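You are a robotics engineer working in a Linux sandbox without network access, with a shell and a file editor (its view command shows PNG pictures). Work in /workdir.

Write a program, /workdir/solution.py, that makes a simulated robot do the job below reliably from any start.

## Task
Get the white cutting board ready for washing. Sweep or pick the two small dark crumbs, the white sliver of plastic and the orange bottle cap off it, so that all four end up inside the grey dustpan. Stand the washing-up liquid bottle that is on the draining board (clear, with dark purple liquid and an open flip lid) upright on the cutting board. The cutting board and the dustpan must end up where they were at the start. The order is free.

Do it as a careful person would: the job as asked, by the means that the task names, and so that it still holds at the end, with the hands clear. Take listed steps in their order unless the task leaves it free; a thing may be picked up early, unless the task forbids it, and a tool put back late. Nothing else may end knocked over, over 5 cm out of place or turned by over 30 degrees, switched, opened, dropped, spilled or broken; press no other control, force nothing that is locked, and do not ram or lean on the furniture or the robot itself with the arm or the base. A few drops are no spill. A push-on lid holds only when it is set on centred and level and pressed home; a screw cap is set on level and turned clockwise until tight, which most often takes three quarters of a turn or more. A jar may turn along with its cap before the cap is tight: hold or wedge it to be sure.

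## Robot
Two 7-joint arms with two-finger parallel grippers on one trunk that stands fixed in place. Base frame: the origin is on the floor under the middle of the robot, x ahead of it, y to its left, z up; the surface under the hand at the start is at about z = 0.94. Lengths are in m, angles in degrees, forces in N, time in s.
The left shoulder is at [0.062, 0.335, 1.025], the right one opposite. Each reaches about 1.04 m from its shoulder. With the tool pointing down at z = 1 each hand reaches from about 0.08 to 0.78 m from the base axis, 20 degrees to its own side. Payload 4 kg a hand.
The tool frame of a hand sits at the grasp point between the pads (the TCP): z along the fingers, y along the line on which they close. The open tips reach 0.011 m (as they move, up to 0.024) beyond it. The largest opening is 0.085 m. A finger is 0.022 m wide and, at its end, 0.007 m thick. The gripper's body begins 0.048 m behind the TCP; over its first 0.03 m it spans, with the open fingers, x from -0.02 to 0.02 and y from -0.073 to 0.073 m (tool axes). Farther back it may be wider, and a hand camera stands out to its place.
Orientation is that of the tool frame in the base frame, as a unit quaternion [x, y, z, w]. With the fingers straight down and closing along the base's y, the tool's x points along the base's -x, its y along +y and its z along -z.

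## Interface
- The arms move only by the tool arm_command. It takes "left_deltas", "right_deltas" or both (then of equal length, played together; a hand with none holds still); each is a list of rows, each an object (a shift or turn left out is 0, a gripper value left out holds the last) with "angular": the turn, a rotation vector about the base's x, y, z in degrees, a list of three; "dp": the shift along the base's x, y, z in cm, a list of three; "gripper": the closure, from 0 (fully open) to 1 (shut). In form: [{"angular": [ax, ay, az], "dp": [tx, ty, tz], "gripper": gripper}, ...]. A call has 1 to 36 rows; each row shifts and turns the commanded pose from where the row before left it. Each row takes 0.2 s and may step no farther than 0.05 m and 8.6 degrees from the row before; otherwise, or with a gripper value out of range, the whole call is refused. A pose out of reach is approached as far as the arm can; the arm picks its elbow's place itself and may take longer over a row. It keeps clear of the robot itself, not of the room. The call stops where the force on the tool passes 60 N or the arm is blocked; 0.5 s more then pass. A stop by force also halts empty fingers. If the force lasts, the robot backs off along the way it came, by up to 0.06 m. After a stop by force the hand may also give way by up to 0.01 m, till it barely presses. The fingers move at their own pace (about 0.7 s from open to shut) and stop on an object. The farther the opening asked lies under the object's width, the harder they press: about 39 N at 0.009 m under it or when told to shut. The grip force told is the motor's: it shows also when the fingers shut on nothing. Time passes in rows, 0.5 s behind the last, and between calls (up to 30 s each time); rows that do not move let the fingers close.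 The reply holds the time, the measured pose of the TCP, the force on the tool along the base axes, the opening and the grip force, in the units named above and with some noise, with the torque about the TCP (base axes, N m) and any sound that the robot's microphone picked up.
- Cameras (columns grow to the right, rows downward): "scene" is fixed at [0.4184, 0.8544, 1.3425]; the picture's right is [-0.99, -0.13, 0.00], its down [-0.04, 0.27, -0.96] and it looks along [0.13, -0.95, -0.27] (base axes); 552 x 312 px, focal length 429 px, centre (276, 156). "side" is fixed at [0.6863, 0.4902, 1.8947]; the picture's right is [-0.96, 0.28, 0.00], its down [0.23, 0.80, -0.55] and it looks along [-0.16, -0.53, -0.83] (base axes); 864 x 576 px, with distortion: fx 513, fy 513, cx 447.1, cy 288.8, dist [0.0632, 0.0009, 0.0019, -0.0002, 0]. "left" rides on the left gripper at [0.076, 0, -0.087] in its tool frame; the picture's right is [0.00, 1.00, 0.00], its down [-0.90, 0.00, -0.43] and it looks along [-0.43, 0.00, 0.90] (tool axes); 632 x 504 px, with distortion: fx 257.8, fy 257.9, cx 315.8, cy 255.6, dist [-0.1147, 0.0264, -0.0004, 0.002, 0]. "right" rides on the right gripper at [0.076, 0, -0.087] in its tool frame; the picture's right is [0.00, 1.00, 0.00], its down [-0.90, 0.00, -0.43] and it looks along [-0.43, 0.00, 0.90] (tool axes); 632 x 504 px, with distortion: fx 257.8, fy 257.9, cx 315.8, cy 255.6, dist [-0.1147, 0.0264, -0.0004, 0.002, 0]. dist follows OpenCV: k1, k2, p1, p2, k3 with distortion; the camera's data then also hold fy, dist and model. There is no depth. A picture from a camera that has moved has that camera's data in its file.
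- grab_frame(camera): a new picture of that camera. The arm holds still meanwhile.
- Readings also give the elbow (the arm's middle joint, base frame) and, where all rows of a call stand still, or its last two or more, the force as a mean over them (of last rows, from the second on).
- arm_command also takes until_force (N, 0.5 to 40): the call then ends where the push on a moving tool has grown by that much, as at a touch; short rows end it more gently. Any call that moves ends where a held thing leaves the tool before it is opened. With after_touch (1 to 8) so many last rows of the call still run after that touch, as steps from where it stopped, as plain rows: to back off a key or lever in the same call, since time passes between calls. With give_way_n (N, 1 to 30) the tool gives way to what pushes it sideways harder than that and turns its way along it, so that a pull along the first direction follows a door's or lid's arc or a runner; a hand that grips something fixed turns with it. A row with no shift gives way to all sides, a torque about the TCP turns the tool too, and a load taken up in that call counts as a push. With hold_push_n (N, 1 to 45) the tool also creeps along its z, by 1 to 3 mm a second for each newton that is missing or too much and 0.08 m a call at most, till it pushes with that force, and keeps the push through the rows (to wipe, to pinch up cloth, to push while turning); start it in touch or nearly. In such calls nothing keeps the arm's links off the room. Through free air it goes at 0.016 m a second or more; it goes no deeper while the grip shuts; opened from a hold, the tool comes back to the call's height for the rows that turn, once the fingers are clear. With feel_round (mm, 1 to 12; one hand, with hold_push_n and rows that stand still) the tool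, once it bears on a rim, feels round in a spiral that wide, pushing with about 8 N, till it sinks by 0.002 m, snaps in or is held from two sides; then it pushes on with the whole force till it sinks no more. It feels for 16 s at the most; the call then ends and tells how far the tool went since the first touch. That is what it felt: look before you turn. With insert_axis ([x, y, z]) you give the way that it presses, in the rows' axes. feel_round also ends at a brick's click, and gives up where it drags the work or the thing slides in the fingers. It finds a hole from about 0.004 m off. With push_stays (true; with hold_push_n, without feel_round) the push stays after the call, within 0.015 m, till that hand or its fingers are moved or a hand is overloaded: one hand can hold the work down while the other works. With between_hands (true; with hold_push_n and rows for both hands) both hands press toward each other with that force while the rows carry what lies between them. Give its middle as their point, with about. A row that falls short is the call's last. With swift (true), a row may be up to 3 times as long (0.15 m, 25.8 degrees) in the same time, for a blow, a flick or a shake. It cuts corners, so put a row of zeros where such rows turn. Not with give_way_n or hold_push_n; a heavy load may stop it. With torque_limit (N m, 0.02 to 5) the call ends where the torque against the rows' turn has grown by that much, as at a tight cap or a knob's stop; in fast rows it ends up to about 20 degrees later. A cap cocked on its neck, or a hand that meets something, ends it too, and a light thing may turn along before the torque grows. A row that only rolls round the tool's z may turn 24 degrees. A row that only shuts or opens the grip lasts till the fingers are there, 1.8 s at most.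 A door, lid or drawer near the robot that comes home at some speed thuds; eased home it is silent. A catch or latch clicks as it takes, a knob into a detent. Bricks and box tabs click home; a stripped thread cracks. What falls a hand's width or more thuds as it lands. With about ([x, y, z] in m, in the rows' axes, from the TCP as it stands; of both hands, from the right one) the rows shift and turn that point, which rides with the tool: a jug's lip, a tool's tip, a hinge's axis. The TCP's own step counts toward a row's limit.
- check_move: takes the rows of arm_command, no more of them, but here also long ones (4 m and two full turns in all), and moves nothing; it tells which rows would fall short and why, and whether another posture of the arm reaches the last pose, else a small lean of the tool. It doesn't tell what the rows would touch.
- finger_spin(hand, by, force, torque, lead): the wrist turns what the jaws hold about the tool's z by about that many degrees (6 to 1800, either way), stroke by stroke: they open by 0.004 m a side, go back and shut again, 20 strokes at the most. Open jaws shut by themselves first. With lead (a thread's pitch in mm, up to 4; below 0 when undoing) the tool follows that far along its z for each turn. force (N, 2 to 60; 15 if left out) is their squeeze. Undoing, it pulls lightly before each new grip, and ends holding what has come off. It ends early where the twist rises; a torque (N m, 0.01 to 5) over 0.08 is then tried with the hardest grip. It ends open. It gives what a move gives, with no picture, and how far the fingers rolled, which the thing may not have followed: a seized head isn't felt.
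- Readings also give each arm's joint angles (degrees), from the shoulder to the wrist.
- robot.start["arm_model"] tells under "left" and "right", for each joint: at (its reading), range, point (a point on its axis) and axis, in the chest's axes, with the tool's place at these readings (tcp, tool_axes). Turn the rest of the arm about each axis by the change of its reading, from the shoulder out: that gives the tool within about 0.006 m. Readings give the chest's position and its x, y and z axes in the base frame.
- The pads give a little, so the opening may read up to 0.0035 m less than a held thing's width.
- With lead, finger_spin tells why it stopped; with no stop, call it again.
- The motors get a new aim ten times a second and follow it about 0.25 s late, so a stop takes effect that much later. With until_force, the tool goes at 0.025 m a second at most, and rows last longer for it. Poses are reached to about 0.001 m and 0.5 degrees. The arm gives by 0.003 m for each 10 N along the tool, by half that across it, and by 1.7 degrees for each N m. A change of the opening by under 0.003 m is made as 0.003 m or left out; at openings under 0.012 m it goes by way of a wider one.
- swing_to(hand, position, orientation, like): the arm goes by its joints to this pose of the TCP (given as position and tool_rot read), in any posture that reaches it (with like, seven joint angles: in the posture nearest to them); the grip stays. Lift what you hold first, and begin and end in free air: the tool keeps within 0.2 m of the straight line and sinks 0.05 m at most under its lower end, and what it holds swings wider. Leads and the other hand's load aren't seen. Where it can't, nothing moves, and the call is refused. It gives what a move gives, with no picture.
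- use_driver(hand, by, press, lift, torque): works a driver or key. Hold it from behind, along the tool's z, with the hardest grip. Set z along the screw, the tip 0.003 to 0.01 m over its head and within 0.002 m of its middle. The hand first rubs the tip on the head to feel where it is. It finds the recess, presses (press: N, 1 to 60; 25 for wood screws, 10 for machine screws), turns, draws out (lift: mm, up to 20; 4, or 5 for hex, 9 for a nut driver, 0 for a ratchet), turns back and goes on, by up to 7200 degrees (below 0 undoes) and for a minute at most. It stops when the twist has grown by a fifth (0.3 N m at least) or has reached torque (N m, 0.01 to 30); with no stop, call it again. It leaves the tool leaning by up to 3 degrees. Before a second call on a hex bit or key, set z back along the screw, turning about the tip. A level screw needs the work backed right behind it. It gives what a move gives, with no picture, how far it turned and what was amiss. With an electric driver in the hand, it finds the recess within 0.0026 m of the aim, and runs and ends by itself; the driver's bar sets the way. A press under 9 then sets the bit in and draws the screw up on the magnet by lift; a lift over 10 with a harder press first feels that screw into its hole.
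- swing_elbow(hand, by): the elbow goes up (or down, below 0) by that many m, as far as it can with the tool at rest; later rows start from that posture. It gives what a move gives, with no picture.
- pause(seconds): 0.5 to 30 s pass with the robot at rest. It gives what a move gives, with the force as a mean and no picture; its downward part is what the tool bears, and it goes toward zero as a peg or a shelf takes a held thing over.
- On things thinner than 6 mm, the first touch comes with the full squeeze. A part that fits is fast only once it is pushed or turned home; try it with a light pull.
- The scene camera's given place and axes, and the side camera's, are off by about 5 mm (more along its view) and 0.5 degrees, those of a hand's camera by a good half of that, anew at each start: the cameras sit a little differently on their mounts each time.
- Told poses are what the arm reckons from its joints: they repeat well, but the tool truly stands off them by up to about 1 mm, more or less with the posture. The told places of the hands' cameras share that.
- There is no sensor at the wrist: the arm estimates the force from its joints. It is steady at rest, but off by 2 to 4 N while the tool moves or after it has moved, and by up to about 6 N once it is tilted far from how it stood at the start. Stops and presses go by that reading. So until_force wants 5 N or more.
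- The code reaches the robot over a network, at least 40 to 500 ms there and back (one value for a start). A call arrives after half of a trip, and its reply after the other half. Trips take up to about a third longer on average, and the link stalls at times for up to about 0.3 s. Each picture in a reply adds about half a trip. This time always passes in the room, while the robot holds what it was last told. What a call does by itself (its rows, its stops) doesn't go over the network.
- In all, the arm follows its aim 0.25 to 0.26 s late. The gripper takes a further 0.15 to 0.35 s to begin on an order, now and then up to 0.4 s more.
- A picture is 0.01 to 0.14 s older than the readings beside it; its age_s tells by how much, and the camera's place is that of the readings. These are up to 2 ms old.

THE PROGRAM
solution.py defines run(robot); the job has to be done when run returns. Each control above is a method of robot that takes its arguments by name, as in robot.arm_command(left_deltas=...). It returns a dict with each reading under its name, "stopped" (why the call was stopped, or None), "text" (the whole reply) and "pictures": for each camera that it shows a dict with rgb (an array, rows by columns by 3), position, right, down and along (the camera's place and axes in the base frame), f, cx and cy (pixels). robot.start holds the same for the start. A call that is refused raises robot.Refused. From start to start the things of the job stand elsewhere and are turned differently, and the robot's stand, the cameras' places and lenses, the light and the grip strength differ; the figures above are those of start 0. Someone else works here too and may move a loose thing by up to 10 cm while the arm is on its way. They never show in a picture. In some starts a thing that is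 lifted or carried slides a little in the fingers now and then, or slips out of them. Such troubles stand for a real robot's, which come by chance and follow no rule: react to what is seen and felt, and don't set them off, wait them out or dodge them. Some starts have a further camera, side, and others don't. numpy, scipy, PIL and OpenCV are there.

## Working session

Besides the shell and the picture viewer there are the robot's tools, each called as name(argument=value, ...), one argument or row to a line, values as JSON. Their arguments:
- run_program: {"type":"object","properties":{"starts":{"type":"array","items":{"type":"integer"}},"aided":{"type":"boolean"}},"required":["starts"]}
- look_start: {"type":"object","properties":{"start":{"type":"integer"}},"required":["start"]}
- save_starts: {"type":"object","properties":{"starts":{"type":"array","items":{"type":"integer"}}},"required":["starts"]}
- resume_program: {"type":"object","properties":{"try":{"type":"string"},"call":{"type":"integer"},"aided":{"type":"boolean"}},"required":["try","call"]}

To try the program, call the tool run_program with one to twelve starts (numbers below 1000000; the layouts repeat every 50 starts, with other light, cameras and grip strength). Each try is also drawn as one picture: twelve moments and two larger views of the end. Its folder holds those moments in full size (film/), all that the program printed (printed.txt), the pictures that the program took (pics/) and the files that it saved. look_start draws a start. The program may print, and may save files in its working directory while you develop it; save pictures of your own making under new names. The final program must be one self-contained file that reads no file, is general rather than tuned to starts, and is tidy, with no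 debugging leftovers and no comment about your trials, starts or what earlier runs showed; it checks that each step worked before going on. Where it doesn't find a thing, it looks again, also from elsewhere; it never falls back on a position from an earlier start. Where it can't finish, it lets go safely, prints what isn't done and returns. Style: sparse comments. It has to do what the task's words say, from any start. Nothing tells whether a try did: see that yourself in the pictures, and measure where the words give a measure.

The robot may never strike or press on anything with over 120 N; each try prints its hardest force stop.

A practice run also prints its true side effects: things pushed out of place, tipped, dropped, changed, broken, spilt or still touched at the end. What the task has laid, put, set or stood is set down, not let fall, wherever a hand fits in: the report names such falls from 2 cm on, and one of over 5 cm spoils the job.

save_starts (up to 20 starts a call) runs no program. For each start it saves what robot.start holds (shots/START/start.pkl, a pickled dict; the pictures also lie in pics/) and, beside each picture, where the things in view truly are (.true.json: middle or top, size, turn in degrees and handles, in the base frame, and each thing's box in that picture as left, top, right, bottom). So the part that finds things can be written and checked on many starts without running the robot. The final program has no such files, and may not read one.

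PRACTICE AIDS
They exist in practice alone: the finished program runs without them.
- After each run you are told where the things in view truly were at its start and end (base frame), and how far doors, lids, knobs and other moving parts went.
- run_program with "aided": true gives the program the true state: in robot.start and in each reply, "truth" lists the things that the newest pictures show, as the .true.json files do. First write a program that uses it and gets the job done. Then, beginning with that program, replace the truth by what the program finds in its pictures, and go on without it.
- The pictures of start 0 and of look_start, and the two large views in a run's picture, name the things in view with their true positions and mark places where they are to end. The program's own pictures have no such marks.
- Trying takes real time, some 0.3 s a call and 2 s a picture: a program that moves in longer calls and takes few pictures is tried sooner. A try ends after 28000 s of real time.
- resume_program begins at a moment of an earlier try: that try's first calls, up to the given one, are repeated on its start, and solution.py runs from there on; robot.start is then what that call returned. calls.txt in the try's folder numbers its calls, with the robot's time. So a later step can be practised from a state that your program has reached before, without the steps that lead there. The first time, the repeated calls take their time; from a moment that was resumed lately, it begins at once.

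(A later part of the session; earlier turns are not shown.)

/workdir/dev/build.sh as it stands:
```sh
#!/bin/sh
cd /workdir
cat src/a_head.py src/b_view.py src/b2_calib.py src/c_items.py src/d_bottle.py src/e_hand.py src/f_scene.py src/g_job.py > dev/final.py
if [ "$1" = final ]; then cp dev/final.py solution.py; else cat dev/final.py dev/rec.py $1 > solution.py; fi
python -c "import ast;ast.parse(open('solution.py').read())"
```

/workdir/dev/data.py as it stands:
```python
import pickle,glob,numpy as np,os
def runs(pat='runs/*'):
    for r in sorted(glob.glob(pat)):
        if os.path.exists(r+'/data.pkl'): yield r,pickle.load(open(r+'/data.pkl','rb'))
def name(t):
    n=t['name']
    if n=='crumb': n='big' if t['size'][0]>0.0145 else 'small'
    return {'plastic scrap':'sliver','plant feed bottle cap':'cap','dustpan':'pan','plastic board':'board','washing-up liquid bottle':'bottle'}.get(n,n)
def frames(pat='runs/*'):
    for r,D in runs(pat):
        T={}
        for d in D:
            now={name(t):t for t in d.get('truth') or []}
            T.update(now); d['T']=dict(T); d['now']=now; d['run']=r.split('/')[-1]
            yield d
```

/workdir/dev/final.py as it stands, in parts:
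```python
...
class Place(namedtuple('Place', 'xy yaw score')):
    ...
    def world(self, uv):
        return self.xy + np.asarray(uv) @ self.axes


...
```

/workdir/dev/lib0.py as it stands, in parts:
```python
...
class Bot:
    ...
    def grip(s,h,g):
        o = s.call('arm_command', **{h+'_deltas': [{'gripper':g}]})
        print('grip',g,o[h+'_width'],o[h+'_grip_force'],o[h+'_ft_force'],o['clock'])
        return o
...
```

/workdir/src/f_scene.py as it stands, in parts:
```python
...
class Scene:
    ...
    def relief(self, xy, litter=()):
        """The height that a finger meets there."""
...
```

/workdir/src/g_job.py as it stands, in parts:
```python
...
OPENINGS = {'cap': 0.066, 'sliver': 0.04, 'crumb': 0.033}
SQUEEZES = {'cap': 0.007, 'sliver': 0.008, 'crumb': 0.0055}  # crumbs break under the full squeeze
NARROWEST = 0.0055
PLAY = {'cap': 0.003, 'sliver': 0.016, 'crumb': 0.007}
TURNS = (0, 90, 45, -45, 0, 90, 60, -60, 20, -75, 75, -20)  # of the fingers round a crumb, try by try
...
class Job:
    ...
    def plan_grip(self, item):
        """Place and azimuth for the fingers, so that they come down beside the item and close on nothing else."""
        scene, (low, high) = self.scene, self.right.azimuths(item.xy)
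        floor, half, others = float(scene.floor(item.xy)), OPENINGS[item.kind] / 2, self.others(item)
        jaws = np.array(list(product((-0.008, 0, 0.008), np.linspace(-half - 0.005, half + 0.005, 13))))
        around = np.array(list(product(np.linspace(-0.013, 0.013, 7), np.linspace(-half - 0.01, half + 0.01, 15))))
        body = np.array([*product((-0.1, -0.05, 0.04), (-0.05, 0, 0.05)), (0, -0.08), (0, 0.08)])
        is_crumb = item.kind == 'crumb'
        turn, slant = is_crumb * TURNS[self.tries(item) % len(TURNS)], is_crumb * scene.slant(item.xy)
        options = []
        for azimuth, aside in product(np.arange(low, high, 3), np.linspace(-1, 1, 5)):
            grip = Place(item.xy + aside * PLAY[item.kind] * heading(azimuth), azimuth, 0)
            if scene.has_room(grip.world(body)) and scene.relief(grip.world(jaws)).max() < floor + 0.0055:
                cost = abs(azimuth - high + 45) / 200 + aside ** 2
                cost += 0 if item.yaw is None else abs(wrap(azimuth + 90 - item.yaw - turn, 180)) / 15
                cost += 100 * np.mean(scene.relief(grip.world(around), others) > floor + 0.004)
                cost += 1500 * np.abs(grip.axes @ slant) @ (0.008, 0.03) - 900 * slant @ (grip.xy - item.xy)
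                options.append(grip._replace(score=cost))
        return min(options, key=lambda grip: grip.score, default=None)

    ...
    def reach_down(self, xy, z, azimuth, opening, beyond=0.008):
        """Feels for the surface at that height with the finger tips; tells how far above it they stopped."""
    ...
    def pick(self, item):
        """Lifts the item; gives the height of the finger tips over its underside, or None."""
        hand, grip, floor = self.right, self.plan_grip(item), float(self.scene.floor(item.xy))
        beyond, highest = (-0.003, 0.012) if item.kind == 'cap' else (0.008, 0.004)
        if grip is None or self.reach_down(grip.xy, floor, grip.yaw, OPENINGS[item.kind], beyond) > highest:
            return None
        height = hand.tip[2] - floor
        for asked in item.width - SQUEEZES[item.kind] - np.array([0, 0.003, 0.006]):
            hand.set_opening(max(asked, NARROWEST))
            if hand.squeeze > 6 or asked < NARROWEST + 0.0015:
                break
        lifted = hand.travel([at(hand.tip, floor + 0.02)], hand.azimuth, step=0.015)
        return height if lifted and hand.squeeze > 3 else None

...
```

```bash
cd /workdir; grep -E "next_litter |-> pick|close_in |DROP|held thing|truth (big|small|cap|sliver)|-> sweep|pan_is_in" runs/020_start177/log.txt | grep -v pic[0-9] | cut -c1-150 | sed -n '1,90p'
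```

```text
18.8   -> next_litter (cap,[0.5622 0.1091],None,0.042,1.000)
21.6   -> close_in (cap,[0.5616 0.1097],None,0.042,1.000)
30.0   -> pick 0.003
35.1 !! DROP cap [0.0800 -0.0930]
38.3    truth cap [0.5740 -0.2660 0.9560] 69.000 180
42.3   -> next_litter (sliver,[0.4725 0.0040],180,0.020,0.159)
47.0   -> close_in (sliver,[0.4695 -0.0015],178,0.020,0.189)
56.6   -> pick -0.002
60.8 !! DROP sliver [0.0420 -0.1450]
65.6    truth sliver [0.6210 -0.1290 0.9440] -12.000 180
77.2   -> next_litter (crumb,[0.4869 0.1401],70.618,0.017,0.699)
81.8   -> close_in (crumb,[0.4842 0.1395],65.769,0.017,0.665)
91.3   -> pick -0.001
97.2 !! DROP big [0.1540 -0.1190]
100.7    truth big [0.4720 -0.1840 0.9430] -153.000 5
112.2   -> next_litter (crumb,[0.4767 -0.1819],-175.237,0.015,0.777)
115.4   -> close_in (crumb,[0.4725 -0.1847],-176.761,0.017,0.557)
124.8   -> pick -0.001
128.2 #63 fetch.stow r [0.5821 -0.2866 1.0066] w 0.009 g0 F [-1.0, -1.6, 1.1] J [18, 32, 24, 72, -13, 79, 98] STOP  the held thing left the tool; the 
134.0    truth big [0.5800 -0.2570 0.9500] -60.000 129
147.3   -> next_litter (crumb,[0.4658 0.0804],84.680,0.012,0.565)
152.0   -> close_in (crumb,[0.4638 0.0800],74.075,0.012,0.535)
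161.5   -> pick -0.001
167.1 !! DROP small [0.1560 -0.0890]
170.6    truth small [0.4980 -0.2480 0.9420] 118.000 174
182.3   -> next_litter (crumb,[0.5023 -0.2482],282.000,0.017,0.977)
186.6   -> close_in None
204.9   -> next_litter (crumb,[0.5776 -0.4243],282.000,0.017,0.311)
209.2   -> close_in None
227.5   -> next_litter (crumb,[0.5023 -0.2528],282.000,0.017,1.358)
231.9   -> close_in (crumb,[0.4958 -0.2519],282.000,0.017,0.876)
244.5   -> sweep None
249.1    truth small [0.4680 -0.2570 0.9420] 142.000 173
260.6   -> next_litter (crumb,[0.4711 -0.2577],151.588,0.010,0.565)
263.5   -> close_in (crumb,[0.4674 -0.2596],107.538,0.011,0.507)
275.5 #137 fetch.pick r [0.4673 -0.2603 0.9798] w 0.004 g0 F [-2.1, -1.8, 0.4] J [48, 23, 54, 100, -20, 67, 29] STOP  the held thing left the tool; th
275.5   -> pick None
283.6    truth small [0.4690 -0.2600 0.9430] 179.000 119
296.9   -> next_litter (crumb,[0.4680 -0.2645],125.783,0.009,0.394)
301.1   -> close_in (crumb,[0.4700 -0.2623],160.893,0.010,0.456)
312.8   -> pick None
318.2    truth small [0.4630 -0.2550 0.9420] 77.000 173
329.9   -> next_litter (crumb,[0.4667 -0.2554],77.609,0.011,0.608)
333.6   -> close_in (crumb,[0.4616 -0.2566],61.782,0.011,0.483)
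343.5 #172 fetch.pick r [0.4619 -0.2569 0.9800] w 0.005 g0 F [-1.5, -2.9, 1.2] J [49, 23, 54, 100, -19, 68, 28] STOP  the held thing left the tool; th
343.5   -> pick None
351.5    truth small [0.4780 -0.2670 0.9420] 79.000 174
363.0   -> next_litter (crumb,[0.4808 -0.2660],74.952,0.011,0.504)
365.8   -> close_in (crumb,[0.4776 -0.2688],68.940,0.011,0.531)
374.9   -> pick -0.000
377.9    truth small [0.6540 -0.3050 0.9610] 78.000 174
377.9   -> pan_is_in_place True
390.3    truth small [0.6550 -0.3040 0.9460] 80.000 175
402.1   -> next_litter (crumb,[0.5856 -0.4364],76.860,0.012,0.254)
404.9   -> close_in None
446.9   -> next_litter (sliver,[0.6175 -0.1286],256.721,0.016,0.243)
450.4   -> close_in (sliver,[0.6210 -0.1286],258,0.020,0.365)
460.0   -> pick -0.001
463.0    truth sliver [0.6550 -0.2540 0.9900] -10.000 180
463.0   -> pan_is_in_place True
473.1    truth sliver [0.6560 -0.2540 0.9480] -11.000 180
527.1   -> next_litter None
```

```bash
cd /workdir; python - <<'E'
p='src/g_job.py'; s=open(p).read()
s=s.replace('''        jaws = np.array(list(product((-0.008, 0, 0.008), np.linspace(-half - 0.005, half + 0.005, 13))))
''','''        shut = (item.width - SQUEEZES[item.kind]) / 2 - 0.005
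        jaws = np.array([(x, side * y) for x in (-0.008, 0, 0.008) for y in np.linspace(shut, half + 0.005, 7)
                         for side in (-1, 1)])
''')
s=s.replace("scene.relief(grip.world(jaws)).max() < floor + 0.0055:","scene.relief(grip.world(jaws)).max() < floor + HIGHEST[item.kind]:")
s=s.replace('''        beyond, highest = (-0.003, 0.012) if item.kind == 'cap' else (0.008, 0.004)
        if grip is None or self.reach_down(grip.xy, floor, grip.yaw, OPENINGS[item.kind], beyond) > highest:''','''        beyond = -0.003 if item.kind == 'cap' else 0.008
        if grip is None or self.reach_down(grip.xy, floor, grip.yaw, OPENINGS[item.kind], beyond) > HIGHEST[item.kind]:''')
s=s.replace('''PLAY = {''','''HIGHEST = {'cap': 0.014, 'sliver': 0.005, 'crumb': 0.0045}  # for the finger tips, over what the thing lies on
PLAY = {''')
open(p,'w').write(s)
E
dev/build.sh; awk 'length>120{print FILENAME": "FNR}' src/*.py
```

```text
src/c_items.py: 54
```

run_program(
  starts=[200,201,202,203,204,205,206,207,208,209,210,211],
  aided=true,
)

```text
start 200: the program ran to its end; ended at 224 s after 140 calls; force stops 0; side effects: none; picture: runs/021_start200/film.png
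truly, at the start (base frame, m): crumb middle [0.432, 0.09, 0.954], turned -90.0 degrees; dustpan middle [0.544, -0.342, 0.972], turned -38.0 degrees; crumb middle [0.411, 0.03, 0.954], turned -90.0 degrees; plastic scrap middle [0.419, -0.05, 0.955], turned -90.0 degrees; plant feed bottle cap middle [0.51, 0.06, 0.963], turned -90.0 degrees; washing-up liquid bottle middle [0.76, 0.306, 1.041], turned -161.0 degrees; plastic board middle [0.45, 0.03, 0.945], turned -90.0 degrees; sponge middle [0.66, 0.03, 0.956]; washing-up liquid bottle flip lid middle [0.751, 0.333, 1.146], turned to 176.0 degrees (shut 0.0, open 185.0); washing-up liquid bottle cap middle [0.76, 0.306, 1.143], turned -161.0 degrees
truly, at the end (base frame, m): crumb middle [0.574, -0.366, 0.947], turned -89.0 degrees; dustpan middle [0.544, -0.342, 0.972], turned -38.0 degrees; crumb middle [0.597, -0.384, 0.947], turned -104.0 degrees; plastic scrap middle [0.535, -0.403, 0.948], turned -91.0 degrees; plant feed bottle cap middle [0.596, -0.322, 0.956], turned -91.0 degrees; washing-up liquid bottle middle [0.443, 0.048, 1.052], turned 123.0 degrees; plastic board middle [0.45, 0.03, 0.945], turned -90.0 degrees; washing-up liquid bottle flip lid middle [0.467, 0.064, 1.157], turned to 176.2 degrees (shut 0.0, open 185.0); washing-up liquid bottle cap middle [0.443, 0.048, 1.154], turned 123.0 degrees; sponge middle [0.66, 0.03, 0.956]; kitchen light switch middle [0.835, 0.041, 1.281], turned to 5.0 degrees (shut -5.0, open 5.0); tap lever middle [0.699, 0.514, 1.25], turned to -0.0 degrees (shut 0.0, open 26.0)
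truly, parts that move: washing-up liquid bottle flip lid turns from 0 (shut) to 185 (open) degrees: 176 at the start, 176 to 176.2 on the way, 176.2 at the end; tap lever turns from 0 (shut) to 26 (open) degrees: -0 at the start, -0 to -0 on the way, -0 at the end; tap spout turns from -75 (shut) to 75 (open) degrees: -27.8 at the start, -27.8 to -27.8 on the way, -27.8 at the end; kitchen light switch turns from -5 (shut) to 5 (open) degrees: 5 at the start, 5 to 5 on the way, 5 at the end; tap temperature swivel turns from -45 (shut) to 45 (open) degrees: 0 at the start, 0 to 0 on the way, 0 at the end
t 224.0 pics 45

start 201: the program ran to its end; ended at 464 s after 264 calls; force stops 0; side effects: none; picture: runs/021_start201/film.png
truly, at the start (base frame, m): crumb middle [0.533, 0.14, 0.954], turned -90.0 degrees; dustpan middle [0.552, -0.321, 0.972], turned 3.0 degrees; crumb middle [0.511, 0.08, 0.954], turned -90.0 degrees; plastic scrap middle [0.52, 0.0, 0.955], turned -90.0 degrees; plant feed bottle cap middle [0.61, 0.11, 0.963], turned -90.0 degrees; washing-up liquid bottle middle [0.716, 0.248, 1.041], turned 64.0 degrees; plastic board middle [0.55, 0.08, 0.945], turned -90.0 degrees; washing-up liquid bottle cap middle [0.716, 0.248, 1.143], turned 64.0 degrees; washing-up liquid bottle flip lid middle [0.742, 0.235, 1.146], turned to 176.0 degrees (shut 0.0, open 185.0)
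truly, at the end (base frame, m): crumb middle [0.614, -0.318, 0.947], turned -147.0 degrees; dustpan middle [0.552, -0.321, 0.972], turned 3.0 degrees; crumb middle [0.588, -0.321, 0.946], turned -109.0 degrees; plastic scrap middle [0.584, -0.376, 0.948], turned -90.0 degrees; plant feed bottle cap middle [0.573, -0.271, 0.956], turned -94.0 degrees; washing-up liquid bottle middle [0.549, 0.096, 1.052], turned 38.0 degrees; plastic board middle [0.55, 0.081, 0.945], turned -90.0 degrees; washing-up liquid bottle cap middle [0.549, 0.096, 1.154], turned 38.0 degrees; washing-up liquid bottle flip lid middle [0.566, 0.074, 1.157], turned to 176.2 degrees (shut 0.0, open 185.0); sponge middle [0.76, 0.08, 0.956]
truly, parts that move: washing-up liquid bottle flip lid turns from 0 (shut) to 185 (open) degrees: 176 at the start, 176 to 176.2 on the way, 176.2 at the end; kitchen light switch turns from -5 (shut) to 5 (open) degrees: 5 at the start, 5 to 5 on the way, 5 at the end; tap lever turns from 0 (shut) to 26 (open) degrees: -0 at the start, -0 to -0 on the way, -0 at the end; tap temperature swivel turns from -45 (shut) to 45 (open) degrees: 0 at the start, 0 to 0 on the way, 0 at the end; tap spout turns from -75 (shut) to 75 (open) degrees: -27.8 at the start, -27.8 to -27.8 on the way, -27.8 at the end
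t 464.2 pics 69

start 202: the program ran to its end; ended at 201 s after 138 calls; force stops 0; side effects: none; picture: runs/021_start202/film.png
truly, at the start (base frame, m): crumb middle [0.482, 0.09, 0.954], turned -90.0 degrees; dustpan middle [0.643, -0.394, 0.972], turned 22.0 degrees; crumb middle [0.461, 0.03, 0.954], turned -90.0 degrees; plastic scrap middle [0.469, -0.05, 0.955], turned -90.0 degrees; plant feed bottle cap middle [0.56, 0.06, 0.963], turned -90.0 degrees; washing-up liquid bottle middle [0.688, 0.196, 1.041], turned 5.0 degrees; plastic board middle [0.5, 0.03, 0.945], turned -90.0 degrees; washing-up liquid bottle flip lid middle [0.69, 0.167, 1.146], turned to 176.0 degrees (shut 0.0, open 185.0); washing-up liquid bottle cap middle [0.688, 0.196, 1.143], turned 5.0 degrees; sponge middle [0.71, 0.03, 0.956]
truly, at the end (base frame, m): crumb middle [0.683, -0.378, 0.947], turned -88.0 degrees; dustpan middle [0.643, -0.394, 0.972], turned 22.0 degrees; plastic scrap middle [0.692, -0.431, 0.948], turned -89.0 degrees; plant feed bottle cap middle [0.647, -0.334, 0.956], turned -95.0 degrees; washing-up liquid bottle middle [0.505, 0.053, 1.052], turned -72.0 degrees; plastic board middle [0.502, 0.031, 0.945], turned -89.0 degrees; washing-up liquid bottle cap middle [0.505, 0.053, 1.154], turned -72.0 degrees; washing-up liquid bottle flip lid middle [0.477, 0.044, 1.157], turned to 176.4 degrees (shut 0.0, open 185.0); sponge middle [0.71, 0.03, 0.956]; kitchen light switch middle [0.885, 0.041, 1.281], turned to 5.0 degrees (shut -5.0, open 5.0); tap lever middle [0.749, 0.514, 1.25], turned to -0.0 degrees (shut 0.0, open 26.0)
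truly, parts that move: washing-up liquid bottle flip lid turns from 0 (shut) to 185 (open) degrees: 176 at the start, 176 to 176.4 on the way, 176.4 at the end; kitchen light switch turns from -5 (shut) to 5 (open) degrees: 5 at the start, 5 to 5 on the way, 5 at the end; tap lever turns from 0 (shut) to 26 (open) degrees: -0 at the start, -0 to -0 on the way, -0 at the end; tap temperature swivel turns from -45 (shut) to 45 (open) degrees: 0 at the start, 0 to 0 on the way, 0 at the end; tap spout turns from -75 (shut) to 75 (open) degrees: -27.8 at the start, -27.8 to -27.8 on the way, -27.8 at the end
t 200.9 pics 44

start 203: the program ran to its end; ended at 209 s after 137 calls; force stops 0; side effects: none; picture: runs/021_start203/film.png
truly, at the start (base frame, m): crumb middle [0.432, 0.09, 0.954], turned -90.0 degrees; dustpan middle [0.639, -0.343, 0.972], turned -101.0 degrees; crumb middle [0.411, 0.03, 0.954], turned -90.0 degrees; plastic scrap middle [0.419, -0.05, 0.955], turned -90.0 degrees; plant feed bottle cap middle [0.51, 0.06, 0.963], turned -90.0 degrees; washing-up liquid bottle middle [0.641, 0.294, 1.041], turned -77.0 degrees; plastic board middle [0.45, 0.03, 0.945], turned -90.0 degrees; washing-up liquid bottle flip lid middle [0.613, 0.287, 1.146], turned to 176.0 degrees (shut 0.0, open 185.0); washing-up liquid bottle cap middle [0.641, 0.294, 1.143], turned -77.0 degrees; sponge middle [0.66, 0.03, 0.956]
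truly, at the end (base frame, m): crumb middle [0.632, -0.382, 0.947], turned -90.0 degrees; dustpan middle [0.639, -0.343, 0.972], turned -101.0 degrees; plastic scrap middle [0.584, -0.366, 0.948], turned -90.0 degrees; plant feed bottle cap middle [0.683, -0.382, 0.956], turned -91.0 degrees; washing-up liquid bottle middle [0.45, 0.05, 1.052], turned -105.0 degrees; plastic board middle [0.45, 0.03, 0.945], turned -90.0 degrees; washing-up liquid bottle flip lid middle [0.422, 0.057, 1.157], turned to 176.1 degrees (shut 0.0, open 185.0); washing-up liquid bottle cap middle [0.45, 0.05, 1.154], turned -105.0 degrees; sponge middle [0.66, 0.03, 0.956]; kitchen light switch middle [0.835, 0.041, 1.281], turned to 5.0 degrees (shut -5.0, open 5.0); tap lever middle [0.699, 0.514, 1.25], turned to -0.0 degrees (shut 0.0, open 26.0)
truly, parts that move: washing-up liquid bottle flip lid turns from 0 (shut) to 185 (open) degrees: 176 at the start, 176 to 176.1 on the way, 176.1 at the end; tap lever turns from 0 (shut) to 26 (open) degrees: -0 at the start, -0 to -0 on the way, -0 at the end; tap spout turns from -75 (shut) to 75 (open) degrees: -27.8 at the start, -27.8 to -27.8 on the way, -27.8 at the end; kitchen light switch turns from -5 (shut) to 5 (open) degrees: 5 at the start, 5 to 5 on the way, 5 at the end; tap temperature swivel turns from -45 (shut) to 45 (open) degrees: 0 at the start, 0 to 0 on the way, 0 at the end
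t 209.0 pics 43

start 204: the program ran to its end; ended at 236 s after 140 calls; force stops 0; side effects: none; picture: runs/021_start204/film.png
truly, at the start (base frame, m): crumb middle [0.432, 0.09, 0.954], turned -90.0 degrees; dustpan middle [0.63, -0.372, 0.972], turned 121.0 degrees; crumb middle [0.411, 0.03, 0.954], turned -90.0 degrees; plastic scrap middle [0.419, -0.05, 0.955], turned -90.0 degrees; plant feed bottle cap middle [0.51, 0.06, 0.963], turned -90.0 degrees; washing-up liquid bottle middle [0.753, 0.243, 1.041], turned 118.0 degrees; plastic board middle [0.45, 0.03, 0.945], turned -90.0 degrees; washing-up liquid bottle cap middle [0.753, 0.243, 1.143], turned 118.0 degrees; sponge middle [0.66, 0.03, 0.956]
truly, at the end (base frame, m): crumb middle [0.611, -0.337, 0.947], turned -88.0 degrees; dustpan middle [0.63, -0.372, 0.972], turned 121.0 degrees; crumb middle [0.577, -0.322, 0.947], turned -108.0 degrees; plastic scrap middle [0.658, -0.323, 0.948], turned -90.0 degrees; plant feed bottle cap middle [0.571, -0.372, 0.956], turned -91.0 degrees; washing-up liquid bottle middle [0.449, 0.05, 1.052], turned 76.0 degrees; plastic board middle [0.45, 0.03, 0.945], turned -90.0 degrees; washing-up liquid bottle cap middle [0.449, 0.05, 1.154], turned 76.0 degrees; washing-up liquid bottle flip lid middle [0.477, 0.043, 1.157], turned to 176.2 degrees (shut 0.0, open 185.0); sponge middle [0.66, 0.03, 0.956]; kitchen light switch middle [0.835, 0.041, 1.281], turned to 5.0 degrees (shut -5.0, open 5.0); tap lever middle [0.699, 0.514, 1.25], turned to -0.0 degrees (shut 0.0, open 26.0)
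truly, parts that move: tap lever turns from 0 (shut) to 26 (open) degrees: -0 at the start, -0 to -0 on the way, -0 at the end; tap spout turns from -75 (shut) to 75 (open) degrees: -27.8 at the start, -27.8 to -27.8 on the way, -27.8 at the end; washing-up liquid bottle flip lid turns from 0 (shut) to 185 (open) degrees: 176 at the start, 176 to 176.2 on the way, 176.2 at the end; kitchen light switch turns from -5 (shut) to 5 (open) degrees: 5 at the start, 5 to 5 on the way, 5 at the end; tap temperature swivel turns from -45 (shut) to 45 (open) degrees: 0 at the start, 0 to 0 on the way, 0 at the end
t 235.7 pics 45

start 205: the program ran to its end; ended at 196 s after 138 calls; force stops 0; side effects: none; picture: runs/021_start205/film.png
truly, at the start (base frame, m): crumb middle [0.482, 0.09, 0.954], turned -90.0 degrees; dustpan middle [0.683, -0.381, 0.972], turned 92.0 degrees; crumb middle [0.461, 0.03, 0.954], turned -90.0 degrees; plastic scrap middle [0.469, -0.05, 0.955], turned -90.0 degrees; plant feed bottle cap middle [0.56, 0.06, 0.963], turned -90.0 degrees; washing-up liquid bottle middle [0.382, 0.318, 1.041], turned -66.0 degrees; plastic board middle [0.5, 0.03, 0.945], turned -90.0 degrees; washing-up liquid bottle flip lid middle [0.356, 0.306, 1.146], turned to 176.0 degrees (shut 0.0, open 185.0); washing-up liquid bottle cap middle [0.382, 0.318, 1.143], turned -66.0 degrees
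truly, at the end (base frame, m): crumb middle [0.682, -0.34, 0.947], turned -88.0 degrees; dustpan middle [0.683, -0.381, 0.972], turned 92.0 degrees; plastic scrap middle [0.733, -0.352, 0.948], turned -90.0 degrees; plant feed bottle cap middle [0.632, -0.353, 0.956], turned -91.0 degrees; washing-up liquid bottle middle [0.499, 0.049, 1.052], turned -80.0 degrees; plastic board middle [0.5, 0.03, 0.945], turned -90.0 degrees; washing-up liquid bottle flip lid middle [0.47, 0.044, 1.157], turned to 176.1 degrees (shut 0.0, open 185.0); washing-up liquid bottle cap middle [0.499, 0.049, 1.154], turned -80.0 degrees; sponge middle [0.71, 0.03, 0.956]; kitchen light switch middle [0.885, 0.041, 1.281], turned to 5.0 degrees (shut -5.0, open 5.0)
truly, parts that move: washing-up liquid bottle flip lid turns from 0 (shut) to 185 (open) degrees: 176 at the start, 176 to 176.1 on the way, 176.1 at the end; kitchen light switch turns from -5 (shut) to 5 (open) degrees: 5 at the start, 5 to 5 on the way, 5 at the end; tap spout turns from -75 (shut) to 75 (open) degrees: -27.8 at the start, -27.8 to -27.8 on the way, -27.8 at the end
t 195.8 pics 44

start 206: the program ran to its end; ended at 196 s after 134 calls; force stops 0; side effects: none; picture: runs/021_start206/film.png
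truly, at the start (base frame, m): crumb middle [0.482, 0.04, 0.954], turned -90.0 degrees; dustpan middle [0.533, -0.369, 0.972], turned 83.0 degrees; crumb middle [0.461, -0.02, 0.954], turned -90.0 degrees; plastic scrap middle [0.469, -0.1, 0.955], turned -90.0 degrees; plant feed bottle cap middle [0.56, 0.01, 0.963], turned -90.0 degrees; washing-up liquid bottle middle [0.63, 0.199, 1.041], turned -32.0 degrees; plastic board middle [0.5, -0.02, 0.945], turned -90.0 degrees; washing-up liquid bottle flip lid middle [0.615, 0.175, 1.146], turned to 176.0 degrees (shut 0.0, open 185.0); washing-up liquid bottle cap middle [0.63, 0.199, 1.143], turned -32.0 degrees
truly, at the end (base frame, m): crumb middle [0.539, -0.328, 0.947], turned -88.0 degrees; dustpan middle [0.533, -0.369, 0.972], turned 83.0 degrees; crumb middle [0.536, -0.359, 0.946], turned -92.0 degrees; plastic scrap middle [0.589, -0.343, 0.948], turned -91.0 degrees; plant feed bottle cap middle [0.487, -0.333, 0.956], turned -90.0 degrees; washing-up liquid bottle middle [0.503, -0.003, 1.052], turned -59.0 degrees; plastic board middle [0.5, -0.02, 0.945], turned -90.0 degrees; washing-up liquid bottle cap middle [0.503, -0.003, 1.154], turned -59.0 degrees; washing-up liquid bottle flip lid middle [0.478, -0.017, 1.157], turned to 176.1 degrees (shut 0.0, open 185.0); sponge middle [0.71, -0.02, 0.956]; kitchen light switch middle [0.885, -0.009, 1.281], turned to 5.0 degrees (shut -5.0, open 5.0); tap lever middle [0.749, 0.464, 1.25], turned to -0.0 degrees (shut 0.0, open 26.0)
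truly, parts that move: washing-up liquid bottle flip lid turns from 0 (shut) to 185 (open) degrees: 176 at the start, 176 to 176.1 on the way, 176.1 at the end; kitchen light switch turns from -5 (shut) to 5 (open) degrees: 5 at the start, 5 to 5 on the way, 5 at the end; tap lever turns from 0 (shut) to 26 (open) degrees: -0 at the start, -0 to -0 on the way, -0 at the end; tap spout turns from -75 (shut) to 75 (open) degrees: -27.8 at the start, -27.8 to -27.8 on the way, -27.8 at the end; tap temperature swivel turns from -45 (shut) to 45 (open) degrees: 0 at the start, 0 to 0 on the way, 0 at the end
t 196.4 pics 42

start 207: the program ran to its end; ended at 207 s after 139 calls; force stops 0; side effects: none; picture: runs/021_start207/film.png
truly, at the start (base frame, m): crumb middle [0.532, 0.14, 0.954], turned -90.0 degrees; dustpan middle [0.591, -0.297, 0.972], turned 104.0 degrees; crumb middle [0.511, 0.08, 0.954], turned -90.0 degrees; plastic scrap middle [0.519, 0.0, 0.955], turned -90.0 degrees; plant feed bottle cap middle [0.61, 0.11, 0.963], turned -90.0 degrees; washing-up liquid bottle middle [0.815, 0.275, 1.041], turned -10.0 degrees; plastic board middle [0.55, 0.08, 0.945], turned -90.0 degrees
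truly, at the end (base frame, m): crumb middle [0.584, -0.258, 0.947], turned -89.0 degrees; dustpan middle [0.591, -0.297, 0.972], turned 104.0 degrees; crumb middle [0.595, -0.224, 0.947], turned -94.0 degrees; plastic scrap middle [0.635, -0.26, 0.948], turned -89.0 degrees; plant feed bottle cap middle [0.535, -0.282, 0.956], turned -98.0 degrees; washing-up liquid bottle middle [0.551, 0.097, 1.052], turned -55.0 degrees; plastic board middle [0.55, 0.08, 0.945], turned -90.0 degrees; washing-up liquid bottle cap middle [0.551, 0.097, 1.154], turned -55.0 degrees; washing-up liquid bottle flip lid middle [0.527, 0.08, 1.157], turned to 176.2 degrees (shut 0.0, open 185.0); sponge middle [0.76, 0.08, 0.956]
truly, parts that move: washing-up liquid bottle flip lid turns from 0 (shut) to 185 (open) degrees: 176 at the start, 176 to 176.2 on the way, 176.2 at the end; kitchen light switch turns from -5 (shut) to 5 (open) degrees: 5 at the start, 5 to 5 on the way, 5 at the end; tap lever turns from 0 (shut) to 26 (open) degrees: -0 at the start, -0 to -0 on the way, -0 at the end; tap temperature swivel turns from -45 (shut) to 45 (open) degrees: 0 at the start, 0 to 0 on the way, 0 at the end; tap spout turns from -75 (shut) to 75 (open) degrees: -27.8 at the start, -27.8 to -27.8 on the way, -27.8 at the end
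t 206.8 pics 44

start 208: the program ran to its end; ended at 195 s after 134 calls; force stops 0; side effects: none; picture: runs/021_start208/film.png
truly, at the start (base frame, m): crumb middle [0.482, 0.04, 0.954], turned -90.0 degrees; dustpan middle [0.647, -0.438, 0.972], turned 85.0 degrees; crumb middle [0.461, -0.02, 0.954], turned -90.0 degrees; plastic scrap middle [0.469, -0.1, 0.955], turned -90.0 degrees; plant feed bottle cap middle [0.56, 0.01, 0.963], turned -90.0 degrees; washing-up liquid bottle middle [0.581, 0.275, 1.041], turned -52.0 degrees; plastic board middle [0.5, -0.02, 0.945], turned -90.0 degrees; washing-up liquid bottle flip lid middle [0.559, 0.257, 1.146], turned to 176.0 degrees (shut 0.0, open 185.0); washing-up liquid bottle cap middle [0.581, 0.275, 1.143], turned -52.0 degrees; sponge middle [0.71, -0.02, 0.956]
truly, at the end (base frame, m): crumb middle [0.652, -0.389, 0.947], turned -88.0 degrees; dustpan middle [0.647, -0.438, 0.972], turned 85.0 degrees; plastic scrap middle [0.701, -0.416, 0.948], turned -90.0 degrees; plant feed bottle cap middle [0.602, -0.407, 0.956], turned -90.0 degrees; washing-up liquid bottle middle [0.504, 0.002, 1.052], turned -41.0 degrees; plastic board middle [0.501, -0.02, 0.945], turned -90.0 degrees; washing-up liquid bottle flip lid middle [0.485, -0.02, 1.157], turned to 176.1 degrees (shut 0.0, open 185.0); washing-up liquid bottle cap middle [0.504, 0.002, 1.154], turned -41.0 degrees; sponge middle [0.71, -0.02, 0.956]; kitchen light switch middle [0.885, -0.009, 1.281], turned to 5.0 degrees (shut -5.0, open 5.0)
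truly, parts that move: washing-up liquid bottle flip lid turns from 0 (shut) to 185 (open) degrees: 176 at the start, 176 to 176.1 on the way, 176.1 at the end; kitchen light switch turns from -5 (shut) to 5 (open) degrees: 5 at the start, 5 to 5 on the way, 5 at the end; tap lever turns from 0 (shut) to 26 (open) degrees: -0 at the start, -0 to -0 on the way, -0 at the end; tap temperature swivel turns from -45 (shut) to 45 (open) degrees: 0 at the start, 0 to 0 on the way, 0 at the end; tap spout turns from -75 (shut) to 75 (open) degrees: -27.8 at the start, -27.8 to -27.8 on the way, -27.8 at the end
t 194.8 pics 42

start 209: the program ran to its end; ended at 231 s after 140 calls; force stops 0; side effects: none; picture: runs/021_start209/film.png
truly, at the start (base frame, m): crumb middle [0.432, 0.09, 0.954], turned -90.0 degrees; dustpan middle [0.564, -0.364, 0.972], turned 74.0 degrees; crumb middle [0.411, 0.03, 0.954], turned -90.0 degrees; plastic scrap middle [0.419, -0.05, 0.955], turned -90.0 degrees; plant feed bottle cap middle [0.51, 0.06, 0.963], turned -90.0 degrees; washing-up liquid bottle middle [0.737, 0.148, 1.041], turned -161.0 degrees; plastic board middle [0.45, 0.03, 0.945], turned -90.0 degrees; washing-up liquid bottle flip lid middle [0.728, 0.175, 1.146], turned to 176.0 degrees (shut 0.0, open 185.0); washing-up liquid bottle cap middle [0.737, 0.148, 1.143], turned -161.0 degrees; sponge middle [0.66, 0.03, 0.956]
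truly, at the end (base frame, m): crumb middle [0.575, -0.325, 0.947], turned -90.0 degrees; dustpan middle [0.564, -0.364, 0.972], turned 74.0 degrees; crumb middle [0.562, -0.292, 0.947], turned -95.0 degrees; plastic scrap middle [0.622, -0.351, 0.948], turned -90.0 degrees; plant feed bottle cap middle [0.524, -0.323, 0.956], turned -91.0 degrees; washing-up liquid bottle middle [0.452, 0.045, 1.052], turned 153.0 degrees; plastic board middle [0.45, 0.03, 0.945], turned -90.0 degrees; washing-up liquid bottle flip lid middle [0.465, 0.071, 1.157], turned to 176.2 degrees (shut 0.0, open 185.0); washing-up liquid bottle cap middle [0.452, 0.045, 1.154], turned 153.0 degrees; sponge middle [0.66, 0.03, 0.956]; kitchen light switch middle [0.835, 0.041, 1.281], turned to 5.0 degrees (shut -5.0, open 5.0); tap lever middle [0.699, 0.514, 1.25], turned to -0.0 degrees (shut 0.0, open 26.0)
truly, parts that move: washing-up liquid bottle flip lid turns from 0 (shut) to 185 (open) degrees: 176 at the start, 176 to 176.2 on the way, 176.2 at the end; tap lever turns from 0 (shut) to 26 (open) degrees: -0 at the start, -0 to -0 on the way, -0 at the end; tap spout turns from -75 (shut) to 75 (open) degrees: -27.8 at the start, -27.8 to -27.8 on the way, -27.8 at the end; kitchen light switch turns from -5 (shut) to 5 (open) degrees: 5 at the start, 5 to 5 on the way, 5 at the end; tap temperature swivel turns from -45 (shut) to 45 (open) degrees: 0 at the start, 0 to 0 on the way, 0 at the end
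t 230.8 pics 45

start 210: the program ran to its end; ended at 384 s after 226 calls; force stops 0; side effects: none; picture: runs/021_start210/film.png
truly, at the start (base frame, m): crumb middle [0.482, 0.09, 0.954], turned -90.0 degrees; dustpan middle [0.681, -0.38, 0.972], turned 102.0 degrees; crumb middle [0.461, 0.03, 0.954], turned -90.0 degrees; plastic scrap middle [0.469, -0.05, 0.955], turned -90.0 degrees; plant feed bottle cap middle [0.56, 0.06, 0.963], turned -90.0 degrees; washing-up liquid bottle middle [0.65, 0.293, 1.041], turned -172.0 degrees; plastic board middle [0.5, 0.03, 0.945], turned -90.0 degrees; washing-up liquid bottle cap middle [0.65, 0.293, 1.143], turned -172.0 degrees; washing-up liquid bottle flip lid middle [0.646, 0.321, 1.146], turned to 176.0 degrees (shut 0.0, open 185.0)
truly, at the end (base frame, m): crumb middle [0.672, -0.306, 0.947], turned -130.0 degrees; dustpan middle [0.681, -0.38, 0.972], turned 102.0 degrees; crumb middle [0.674, -0.34, 0.946], turned -100.0 degrees; plastic scrap middle [0.724, -0.34, 0.948], turned -91.0 degrees; plant feed bottle cap middle [0.626, -0.358, 0.956], turned -91.0 degrees; washing-up liquid bottle middle [0.498, 0.047, 1.052], turned 129.0 degrees; plastic board middle [0.5, 0.03, 0.945], turned -90.0 degrees; washing-up liquid bottle flip lid middle [0.521, 0.065, 1.157], turned to 176.6 degrees (shut 0.0, open 185.0); washing-up liquid bottle cap middle [0.498, 0.047, 1.154], turned 129.0 degrees; sponge middle [0.71, 0.03, 0.956]; kitchen light switch middle [0.885, 0.041, 1.281], turned to 5.0 degrees (shut -5.0, open 5.0)
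truly, parts that move: washing-up liquid bottle flip lid turns from 0 (shut) to 185 (open) degrees: 176 at the start, 176 to 176.6 on the way, 176.6 at the end; kitchen light switch turns from -5 (shut) to 5 (open) degrees: 5 at the start, 5 to 5 on the way, 5 at the end; tap lever turns from 0 (shut) to 26 (open) degrees: -0 at the start, -0 to -0 on the way, -0 at the end; tap temperature swivel turns from -45 (shut) to 45 (open) degrees: 0 at the start, 0 to 0 on the way, 0 at the end; tap spout turns from -75 (shut) to 75 (open) degrees: -27.8 at the start, -27.8 to -27.8 on the way, -27.8 at the end
t 383.8 pics 66

start 211: the program ran to its end; ended at 239 s after 138 calls; force stops 0; side effects: none; picture: runs/021_start211/film.png
truly, at the start (base frame, m): crumb middle [0.532, 0.04, 0.954], turned -90.0 degrees; dustpan middle [0.716, -0.371, 0.972], turned 165.0 degrees; crumb middle [0.511, -0.02, 0.954], turned -90.0 degrees; plastic scrap middle [0.519, -0.1, 0.955], turned -90.0 degrees; plant feed bottle cap middle [0.61, 0.01, 0.963], turned -90.0 degrees; washing-up liquid bottle middle [0.802, 0.171, 1.041], turned -92.0 degrees; plastic board middle [0.55, -0.02, 0.945], turned -90.0 degrees; washing-up liquid bottle flip lid middle [0.773, 0.172, 1.146], turned to 176.0 degrees (shut 0.0, open 185.0)
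truly, at the end (base frame, m): crumb middle [0.671, -0.357, 0.947], turned -92.0 degrees; dustpan middle [0.716, -0.371, 0.972], turned 165.0 degrees; crumb middle [0.71, -0.37, 0.946], turned -98.0 degrees; plastic scrap middle [0.706, -0.315, 0.948], turned -91.0 degrees; plant feed bottle cap middle [0.676, -0.412, 0.956], turned -90.0 degrees; washing-up liquid bottle middle [0.554, -0.002, 1.052], turned -125.0 degrees; plastic board middle [0.55, -0.02, 0.945], turned -90.0 degrees; washing-up liquid bottle flip lid middle [0.53, 0.014, 1.157], turned to 176.2 degrees (shut 0.0, open 185.0); washing-up liquid bottle cap middle [0.554, -0.002, 1.154], turned -125.0 degrees; sponge middle [0.76, -0.02, 0.956]; kitchen light switch middle [0.935, -0.009, 1.281], turned to 5.0 degrees (shut -5.0, open 5.0)
truly, parts that move: washing-up liquid bottle flip lid turns from 0 (shut) to 185 (open) degrees: 176 at the start, 176 to 176.2 on the way, 176.2 at the end; kitchen light switch turns from -5 (shut) to 5 (open) degrees: 5 at the start, 5 to 5 on the way, 5 at the end; tap lever turns from 0 (shut) to 26 (open) degrees: -0 at the start, -0 to -0 on the way, -0 at the end; tap temperature swivel turns from -45 (shut) to 45 (open) degrees: 0 at the start, 0 to 0 on the way, 0 at the end; tap spout turns from -75 (shut) to 75 (open) degrees: -27.8 at the start, -27.8 to -27.8 on the way, -27.8 at the end
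t 239.2 pics 44
```

```bash
cd /workdir; python dev/check.py 021 | cut -c1-300
```

```text
start200 OK  board 0/0 pan 0/0 g 36,37,15,19 lost 1 notseen 0 search 0 carry ['0']
start201 OK  board 1/0 pan 0/0 g 38,31,x,x,21,x,x,x,x,x,x,x,7 lost 5 notseen 0 search 0 carry ['0']
start202 OK  board 2/1 pan 0/0 g 26,28,16,16 lost 1 notseen 0 search 0 carry ['0.011']
start203 OK  board 0/0 pan 0/0 g 18,20,10,12 lost 1 notseen 0 search 0 carry ['0']
start204 OK  board 0/0 pan 0/0 g 18,24,11,18 lost 0 notseen 0 search 0 carry ['0']
start205 OK  board 0/0 pan 0/0 g 18,21,12,12 lost 0 notseen 0 search 0 carry ['0']
start206 OK  board 0/0 pan 0/0 g 24,32,12,16 lost 0 notseen 0 search 0 carry ['0']
start207 OK  board 0/0 pan 0/0 g 22,23,10,12 lost 0 notseen 0 search 0 carry ['0']
start208 OK  board 1/0 pan 0/0 g 25,30,16,22 lost 0 notseen 0 search 0 carry ['0']
start209 OK  board 0/0 pan 0/0 g 26,34,17,15 lost 0 notseen 0 search 0 carry ['0']
start210 OK  board 0/0 pan 0/0 g 18,23,8,x,10,x,x,3 lost 3 notseen 0 search 0 carry ['0.027', '0']
start211 OK  board 0/0 pan 0/0 g 17,24,11,13 lost 0 notseen 0 search 0 carry ['0.007']
```

```bash
cd /workdir; grep -h "held thing" runs/021_start20[023]/log.txt | cut -c1-110; for s in 201 210; do echo == $s; grep -E "\.pick |close_in \(|held thing|truth (big|small)|-> sweep|fetch.stow" runs/021_start$s/log.txt | sed -E 's/F \[.*J \[[^]]*\]//; s/ +-> close_in//' | cut -c1-105 | sed -n '/crumb/,$p' | head -64; done
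```

```text
187.7 #97 stand_bottle.grip_bottle l [0.7606 0.3052 1.0507] w 0.049 g4 F [2.0, -1.9, -1.3] J [-7, 36, 7, 109, 
183.1 #116 stand_bottle.carry_bottle l [0.6171 0.1608 1.0768] w 0.043 g6 F [-0.9, 0.4, 4.7] J [-9, 29, 3, 117,
180.8 #98 stand_bottle.grip_bottle l [0.6408 0.2955 1.0501] w 0.049 g1 F [-0.1, 2.9, 0.9] J [-10, 33, 20, 119,
== 201
85.4 (crumb,[0.5313 0.1390],64.461,0.017,0.667)
93.0 #51 fetch.pick r [0.5309 0.1381 0.9767] w 0.013 g3  
96.0 #52 fetch.pick r [0.5304 0.1380 0.9796] w 0.010 g9  STOP  the held thing left the tool; the commande
97.2 #53 fetch.pick r [0.5306 0.1382 0.9917] w 0.008 g3  STOP  the held thing left the tool; the commande
106.5    truth big [0.5420 0.1760 0.9540] -178.000 4
115.7 (crumb,[0.5419 0.1772],158.033,0.017,0.692)
123.3 #65 fetch.pick r [0.5411 0.1777 0.9781] w 0.012 g4  
124.6 #66 fetch.pick r [0.5411 0.1777 0.9784] w 0.011 g8  
125.8 #67 fetch.pick r [0.5418 0.1781 0.9912] w 0.008 g0  STOP  the held thing left the tool; the command
139.4 (crumb,[0.5114 0.0791],84.262,0.012,0.552)
147.6 #78 fetch.pick r [0.5119 0.0793 0.9752] w 0.011 g21  
148.7 #79 fetch.pick r [0.5120 0.0795 0.9935] w 0.011 g21  
155.1 #80 fetch.stow r [0.5887 -0.3207 1.0077] w 0.011 g21  
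155.1    truth small [0.5880 -0.3200 0.9860] -108.000 10
156.7 #82 fetch.stow r [0.5894 -0.3209 0.9794] w 0.011 g20  
159.6 #83 fetch.stow r [0.5893 -0.3208 0.9680] w 0.011 g20  STOP  the force on the tool changed by as muc
160.5 #84 fetch.stow r [0.5894 -0.3208 0.9701] w 0.011 g20  
161.8 #85 fetch.stow r [0.5895 -0.3211 0.9696] w 0.024 g0  
165.0    truth small [0.5880 -0.3210 0.9460] -109.000 2
172.2 (crumb,[0.5418 0.1781],158.929,0.018,0.699)
180.6 #96 fetch.pick r [0.5394 0.1758 0.9771] w 0.012 g0  
182.0 #97 fetch.pick r [0.5393 0.1759 0.9776] w 0.009 g0  
184.1 #98 fetch.pick r [0.5392 0.1755 0.9773] w 0.007 g0  
185.2 #99 fetch.pick r [0.5397 0.1756 0.9947] w 0.007 g0  
192.0    truth big [0.5550 0.1880 0.9540] -87.000 5
199.1 (crumb,[0.5547 0.1877],70.474,0.019,0.704)
206.1 #110 fetch.pick r [0.5542 0.1854 0.9773] w 0.013 g0  
207.5 #111 fetch.pick r [0.5552 0.1856 0.9773] w 0.010 g0  
209.1 #112 fetch.pick r [0.5542 0.1861 0.9777] w 0.008 g1  
210.2 #113 fetch.pick r [0.5546 0.1857 0.9933] w 0.007 g0  
226.9 (crumb,[0.5548 0.1877],-153.810,0.016,0.693)
240.6 #126 fetch.pick r [0.5536 0.1864 0.9772] w 0.011 g0  
242.3 #127 fetch.pick r [0.5543 0.1856 0.9771] w 0.008 g3  
244.1 #128 fetch.pick r [0.5525 0.1875 0.9789] w 0.005 g0  STOP  the held thing left the tool; the comman
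245.2 #129 fetch.pick r [0.5528 0.1879 0.9939] w 0.005 g0  
252.1    truth big [0.5640 0.1930 0.9540] -132.000 5
259.1 (crumb,[0.5642 0.1932],-143.378,0.018,0.700)
266.2 #140 fetch.pick r [0.5637 0.1917 0.9773] w 0.013 g0  
267.7 #141 fetch.pick r [0.5640 0.1913 0.9772] w 0.010 g1  
269.2 #142 fetch.pick r [0.5638 0.1908 0.9775] w 0.008 g6  
270.3 #143 fetch.pick r [0.5636 0.1915 0.9925] w 0.006 g0  STOP  the held thing left the tool; the comman
287.0 (crumb,[0.5634 0.1926],-151.740,0.016,0.691)
294.2 #154 fetch.pick r [0.5615 0.1917 0.9776] w 0.011 g0  
295.9 #155 fetch.pick r [0.5608 0.1924 0.9775] w 0.008 g0  
297.5 #156 fetch.pick r [0.5611 0.1916 0.9784] w 0.006 g0  
298.7 #157 fetch.pick r [0.5615 0.1920 0.9925] w 0.006 g0  
305.8    truth big [0.5670 0.1970 0.9540] -101.000 5
312.8 (crumb,[0.5664 0.1971],59.106,0.019,0.704)
320.0 #168 fetch.pick r [0.5645 0.1953 0.9775] w 0.014 g0  
321.4 #169 fetch.pick r [0.5650 0.1945 0.9775] w 0.010 g1  
322.9 #170 fetch.pick r [0.5644 0.1953 0.9784] w 0.008 g0  
324.1 #171 fetch.pick r [0.5651 0.1951 0.9929] w 0.008 g0  
340.6 (crumb,[0.5644 0.1962],-156.147,0.016,0.687)
347.4 #182 fetch.pick r [0.5624 0.1952 0.9775] w 0.010 g0  
348.9 #183 fetch.pick r [0.5611 0.1962 0.9775] w 0.007 g1  
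350.7 #184 fetch.pick r [0.5613 0.1954 0.9780] w 0.005 g0  
351.8 #185 fetch.pick r [0.5622 0.1954 0.9928] w 0.005 g0  
358.7    truth big [0.5670 0.2030 0.9540] -108.000 5
365.6 (crumb,[0.5673 0.2035],53.488,0.019,0.694)
373.0 #196 fetch.pick r [0.5658 0.2018 0.9777] w 0.012 g0  
374.5 #197 fetch.pick r [0.5670 0.2003 0.9775] w 0.011 g1  
375.8 #198 fetch.pick r [0.5661 0.2007 0.9777] w 0.008 g7  
377.0 #199 fetch.pick r [0.5662 0.2017 0.9934] w 0.008 g7  
384.9 #200 fetch.stow r [0.6191 -0.3187 1.0005] w 0.008 g7  
== 210
86.5 (crumb,[0.4822 0.0896],62.943,0.017,0.645)
94.0 #51 fetch.pick r [0.4825 0.0897 0.9748] w 0.016 g8  
95.1 #52 fetch.pick r [0.4823 0.0896 0.9937] w 0.016 g8  
100.1 #53 fetch.stow r [0.6423 -0.2639 0.9868] w 0.011 g0  STOP  the held thing left the tool; the comman
104.7    truth big [0.6090 -0.2200 0.9440] -6.000 149
112.8 (crumb,[0.6102 -0.2179],191.000,0.017,0.792)
124.8   -> sweep None
131.6    truth big [0.6030 -0.1900 0.9430] -21.000 160
141.5 (crumb,[0.6034 -0.1899],-160.400,0.017,0.621)
150.6 #77 fetch.pick r [0.6042 -0.1893 0.9659] w 0.012 g1  
151.8 #78 fetch.pick r [0.6042 -0.1893 0.9657] w 0.011 g9  
152.7 #79 fetch.pick r [0.6032 -0.1892 0.9804] w 0.007 g0  STOP  the held thing left the tool; the comman
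164.8 (crumb,[0.4613 0.0298],86.144,0.013,0.550)
172.7 #90 fetch.pick r [0.4620 0.0290 0.9749] w 0.011 g16  
174.3 #91 fetch.pick r [0.4613 0.0297 0.9941] w 0.011 g10  
180.1 #92 fetch.stow r [0.6733 -0.3389 0.9827] w 0.011 g10  
180.1    truth small [0.6720 -0.3390 0.9610] -97.000 2
181.3 #94 fetch.stow r [0.6729 -0.3399 0.9798] w 0.011 g10  
184.4 #95 fetch.stow r [0.6736 -0.3398 0.9676] w 0.011 g10  STOP  the force on the tool changed by as muc
185.3 #96 fetch.stow r [0.6737 -0.3397 0.9696] w 0.011 g10  
186.6 #97 fetch.stow r [0.6737 -0.3397 0.9696] w 0.025 g0  
189.7    truth small [0.6740 -0.3400 0.9460] -100.000 2
196.9 (crumb,[0.6048 -0.1884],163.770,0.017,0.598)
204.5 #107 fetch.pick r [0.6051 -0.1886 0.9639] w 0.012 g2  
205.8 #108 fetch.pick r [0.6050 -0.1886 0.9638] w 0.008 g1  
207.6 #109 fetch.pick r [0.6050 -0.1886 0.9639] w 0.008 g4  
208.7 #110 fetch.pick r [0.6041 -0.1883 0.9833] w 0.007 g3  
213.6    truth big [0.5850 -0.2070 0.9420] -72.000 129
223.6 (crumb,[0.5856 -0.2074],118.311,0.015,0.512)
231.9   -> sweep None
238.6    truth big [0.5830 -0.1780 0.9430] -105.000 160
245.8 (crumb,[0.5851 -0.1778],88.955,0.017,0.691)
253.8 #131 fetch.pick r [0.5858 -0.1775 0.9638] w 0.015 g11  
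254.8 #132 fetch.pick r [0.5853 -0.1778 0.9832] w 0.011 g0  STOP  the held thing left the tool; the comma
260.6    truth big [0.5840 -0.1810 0.9430] -107.000 160
268.5 (crumb,[0.5860 -0.1809],84.680,0.017,0.601)
277.4 #144 fetch.pick r [0.5861 -0.1810 0.9639] w 0.012 g1  
279.2 #145 fetch.pick r [0.5865 -0.1810 0.9639] w 0.008 g0  
280.8 #146 fetch.pick r [0.5852 -0.1808 0.9639] w 0.006 g3  
281.9 #147 fetch.pick r [0.5860 -0.1808 0.9832] w 0.007 g3  
284.5 #148 fetch.stow r [0.6773 -0.3075 0.9825] w 0.007 g3  
284.5    truth big [0.6770 -0.3070 0.9660] -112.000 97
285.7 #150 fetch.stow r [0.6776 -0.3078 0.9800] w 0.007 g3  
288.6 #151 fetch.stow r [0.6778 -0.3083 0.9678] w 0.006 g3  STOP  the force on the tool changed by as muc
289.5 #152 fetch.stow r [0.6777 -0.3084 0.9702] w 0.006 g3  
291.1 #153 fetch.stow r [0.6776 -0.3083 0.9692] w 0.020 g0  
296.1    truth big [0.6720 -0.3060 0.9470] -130.000 160
```

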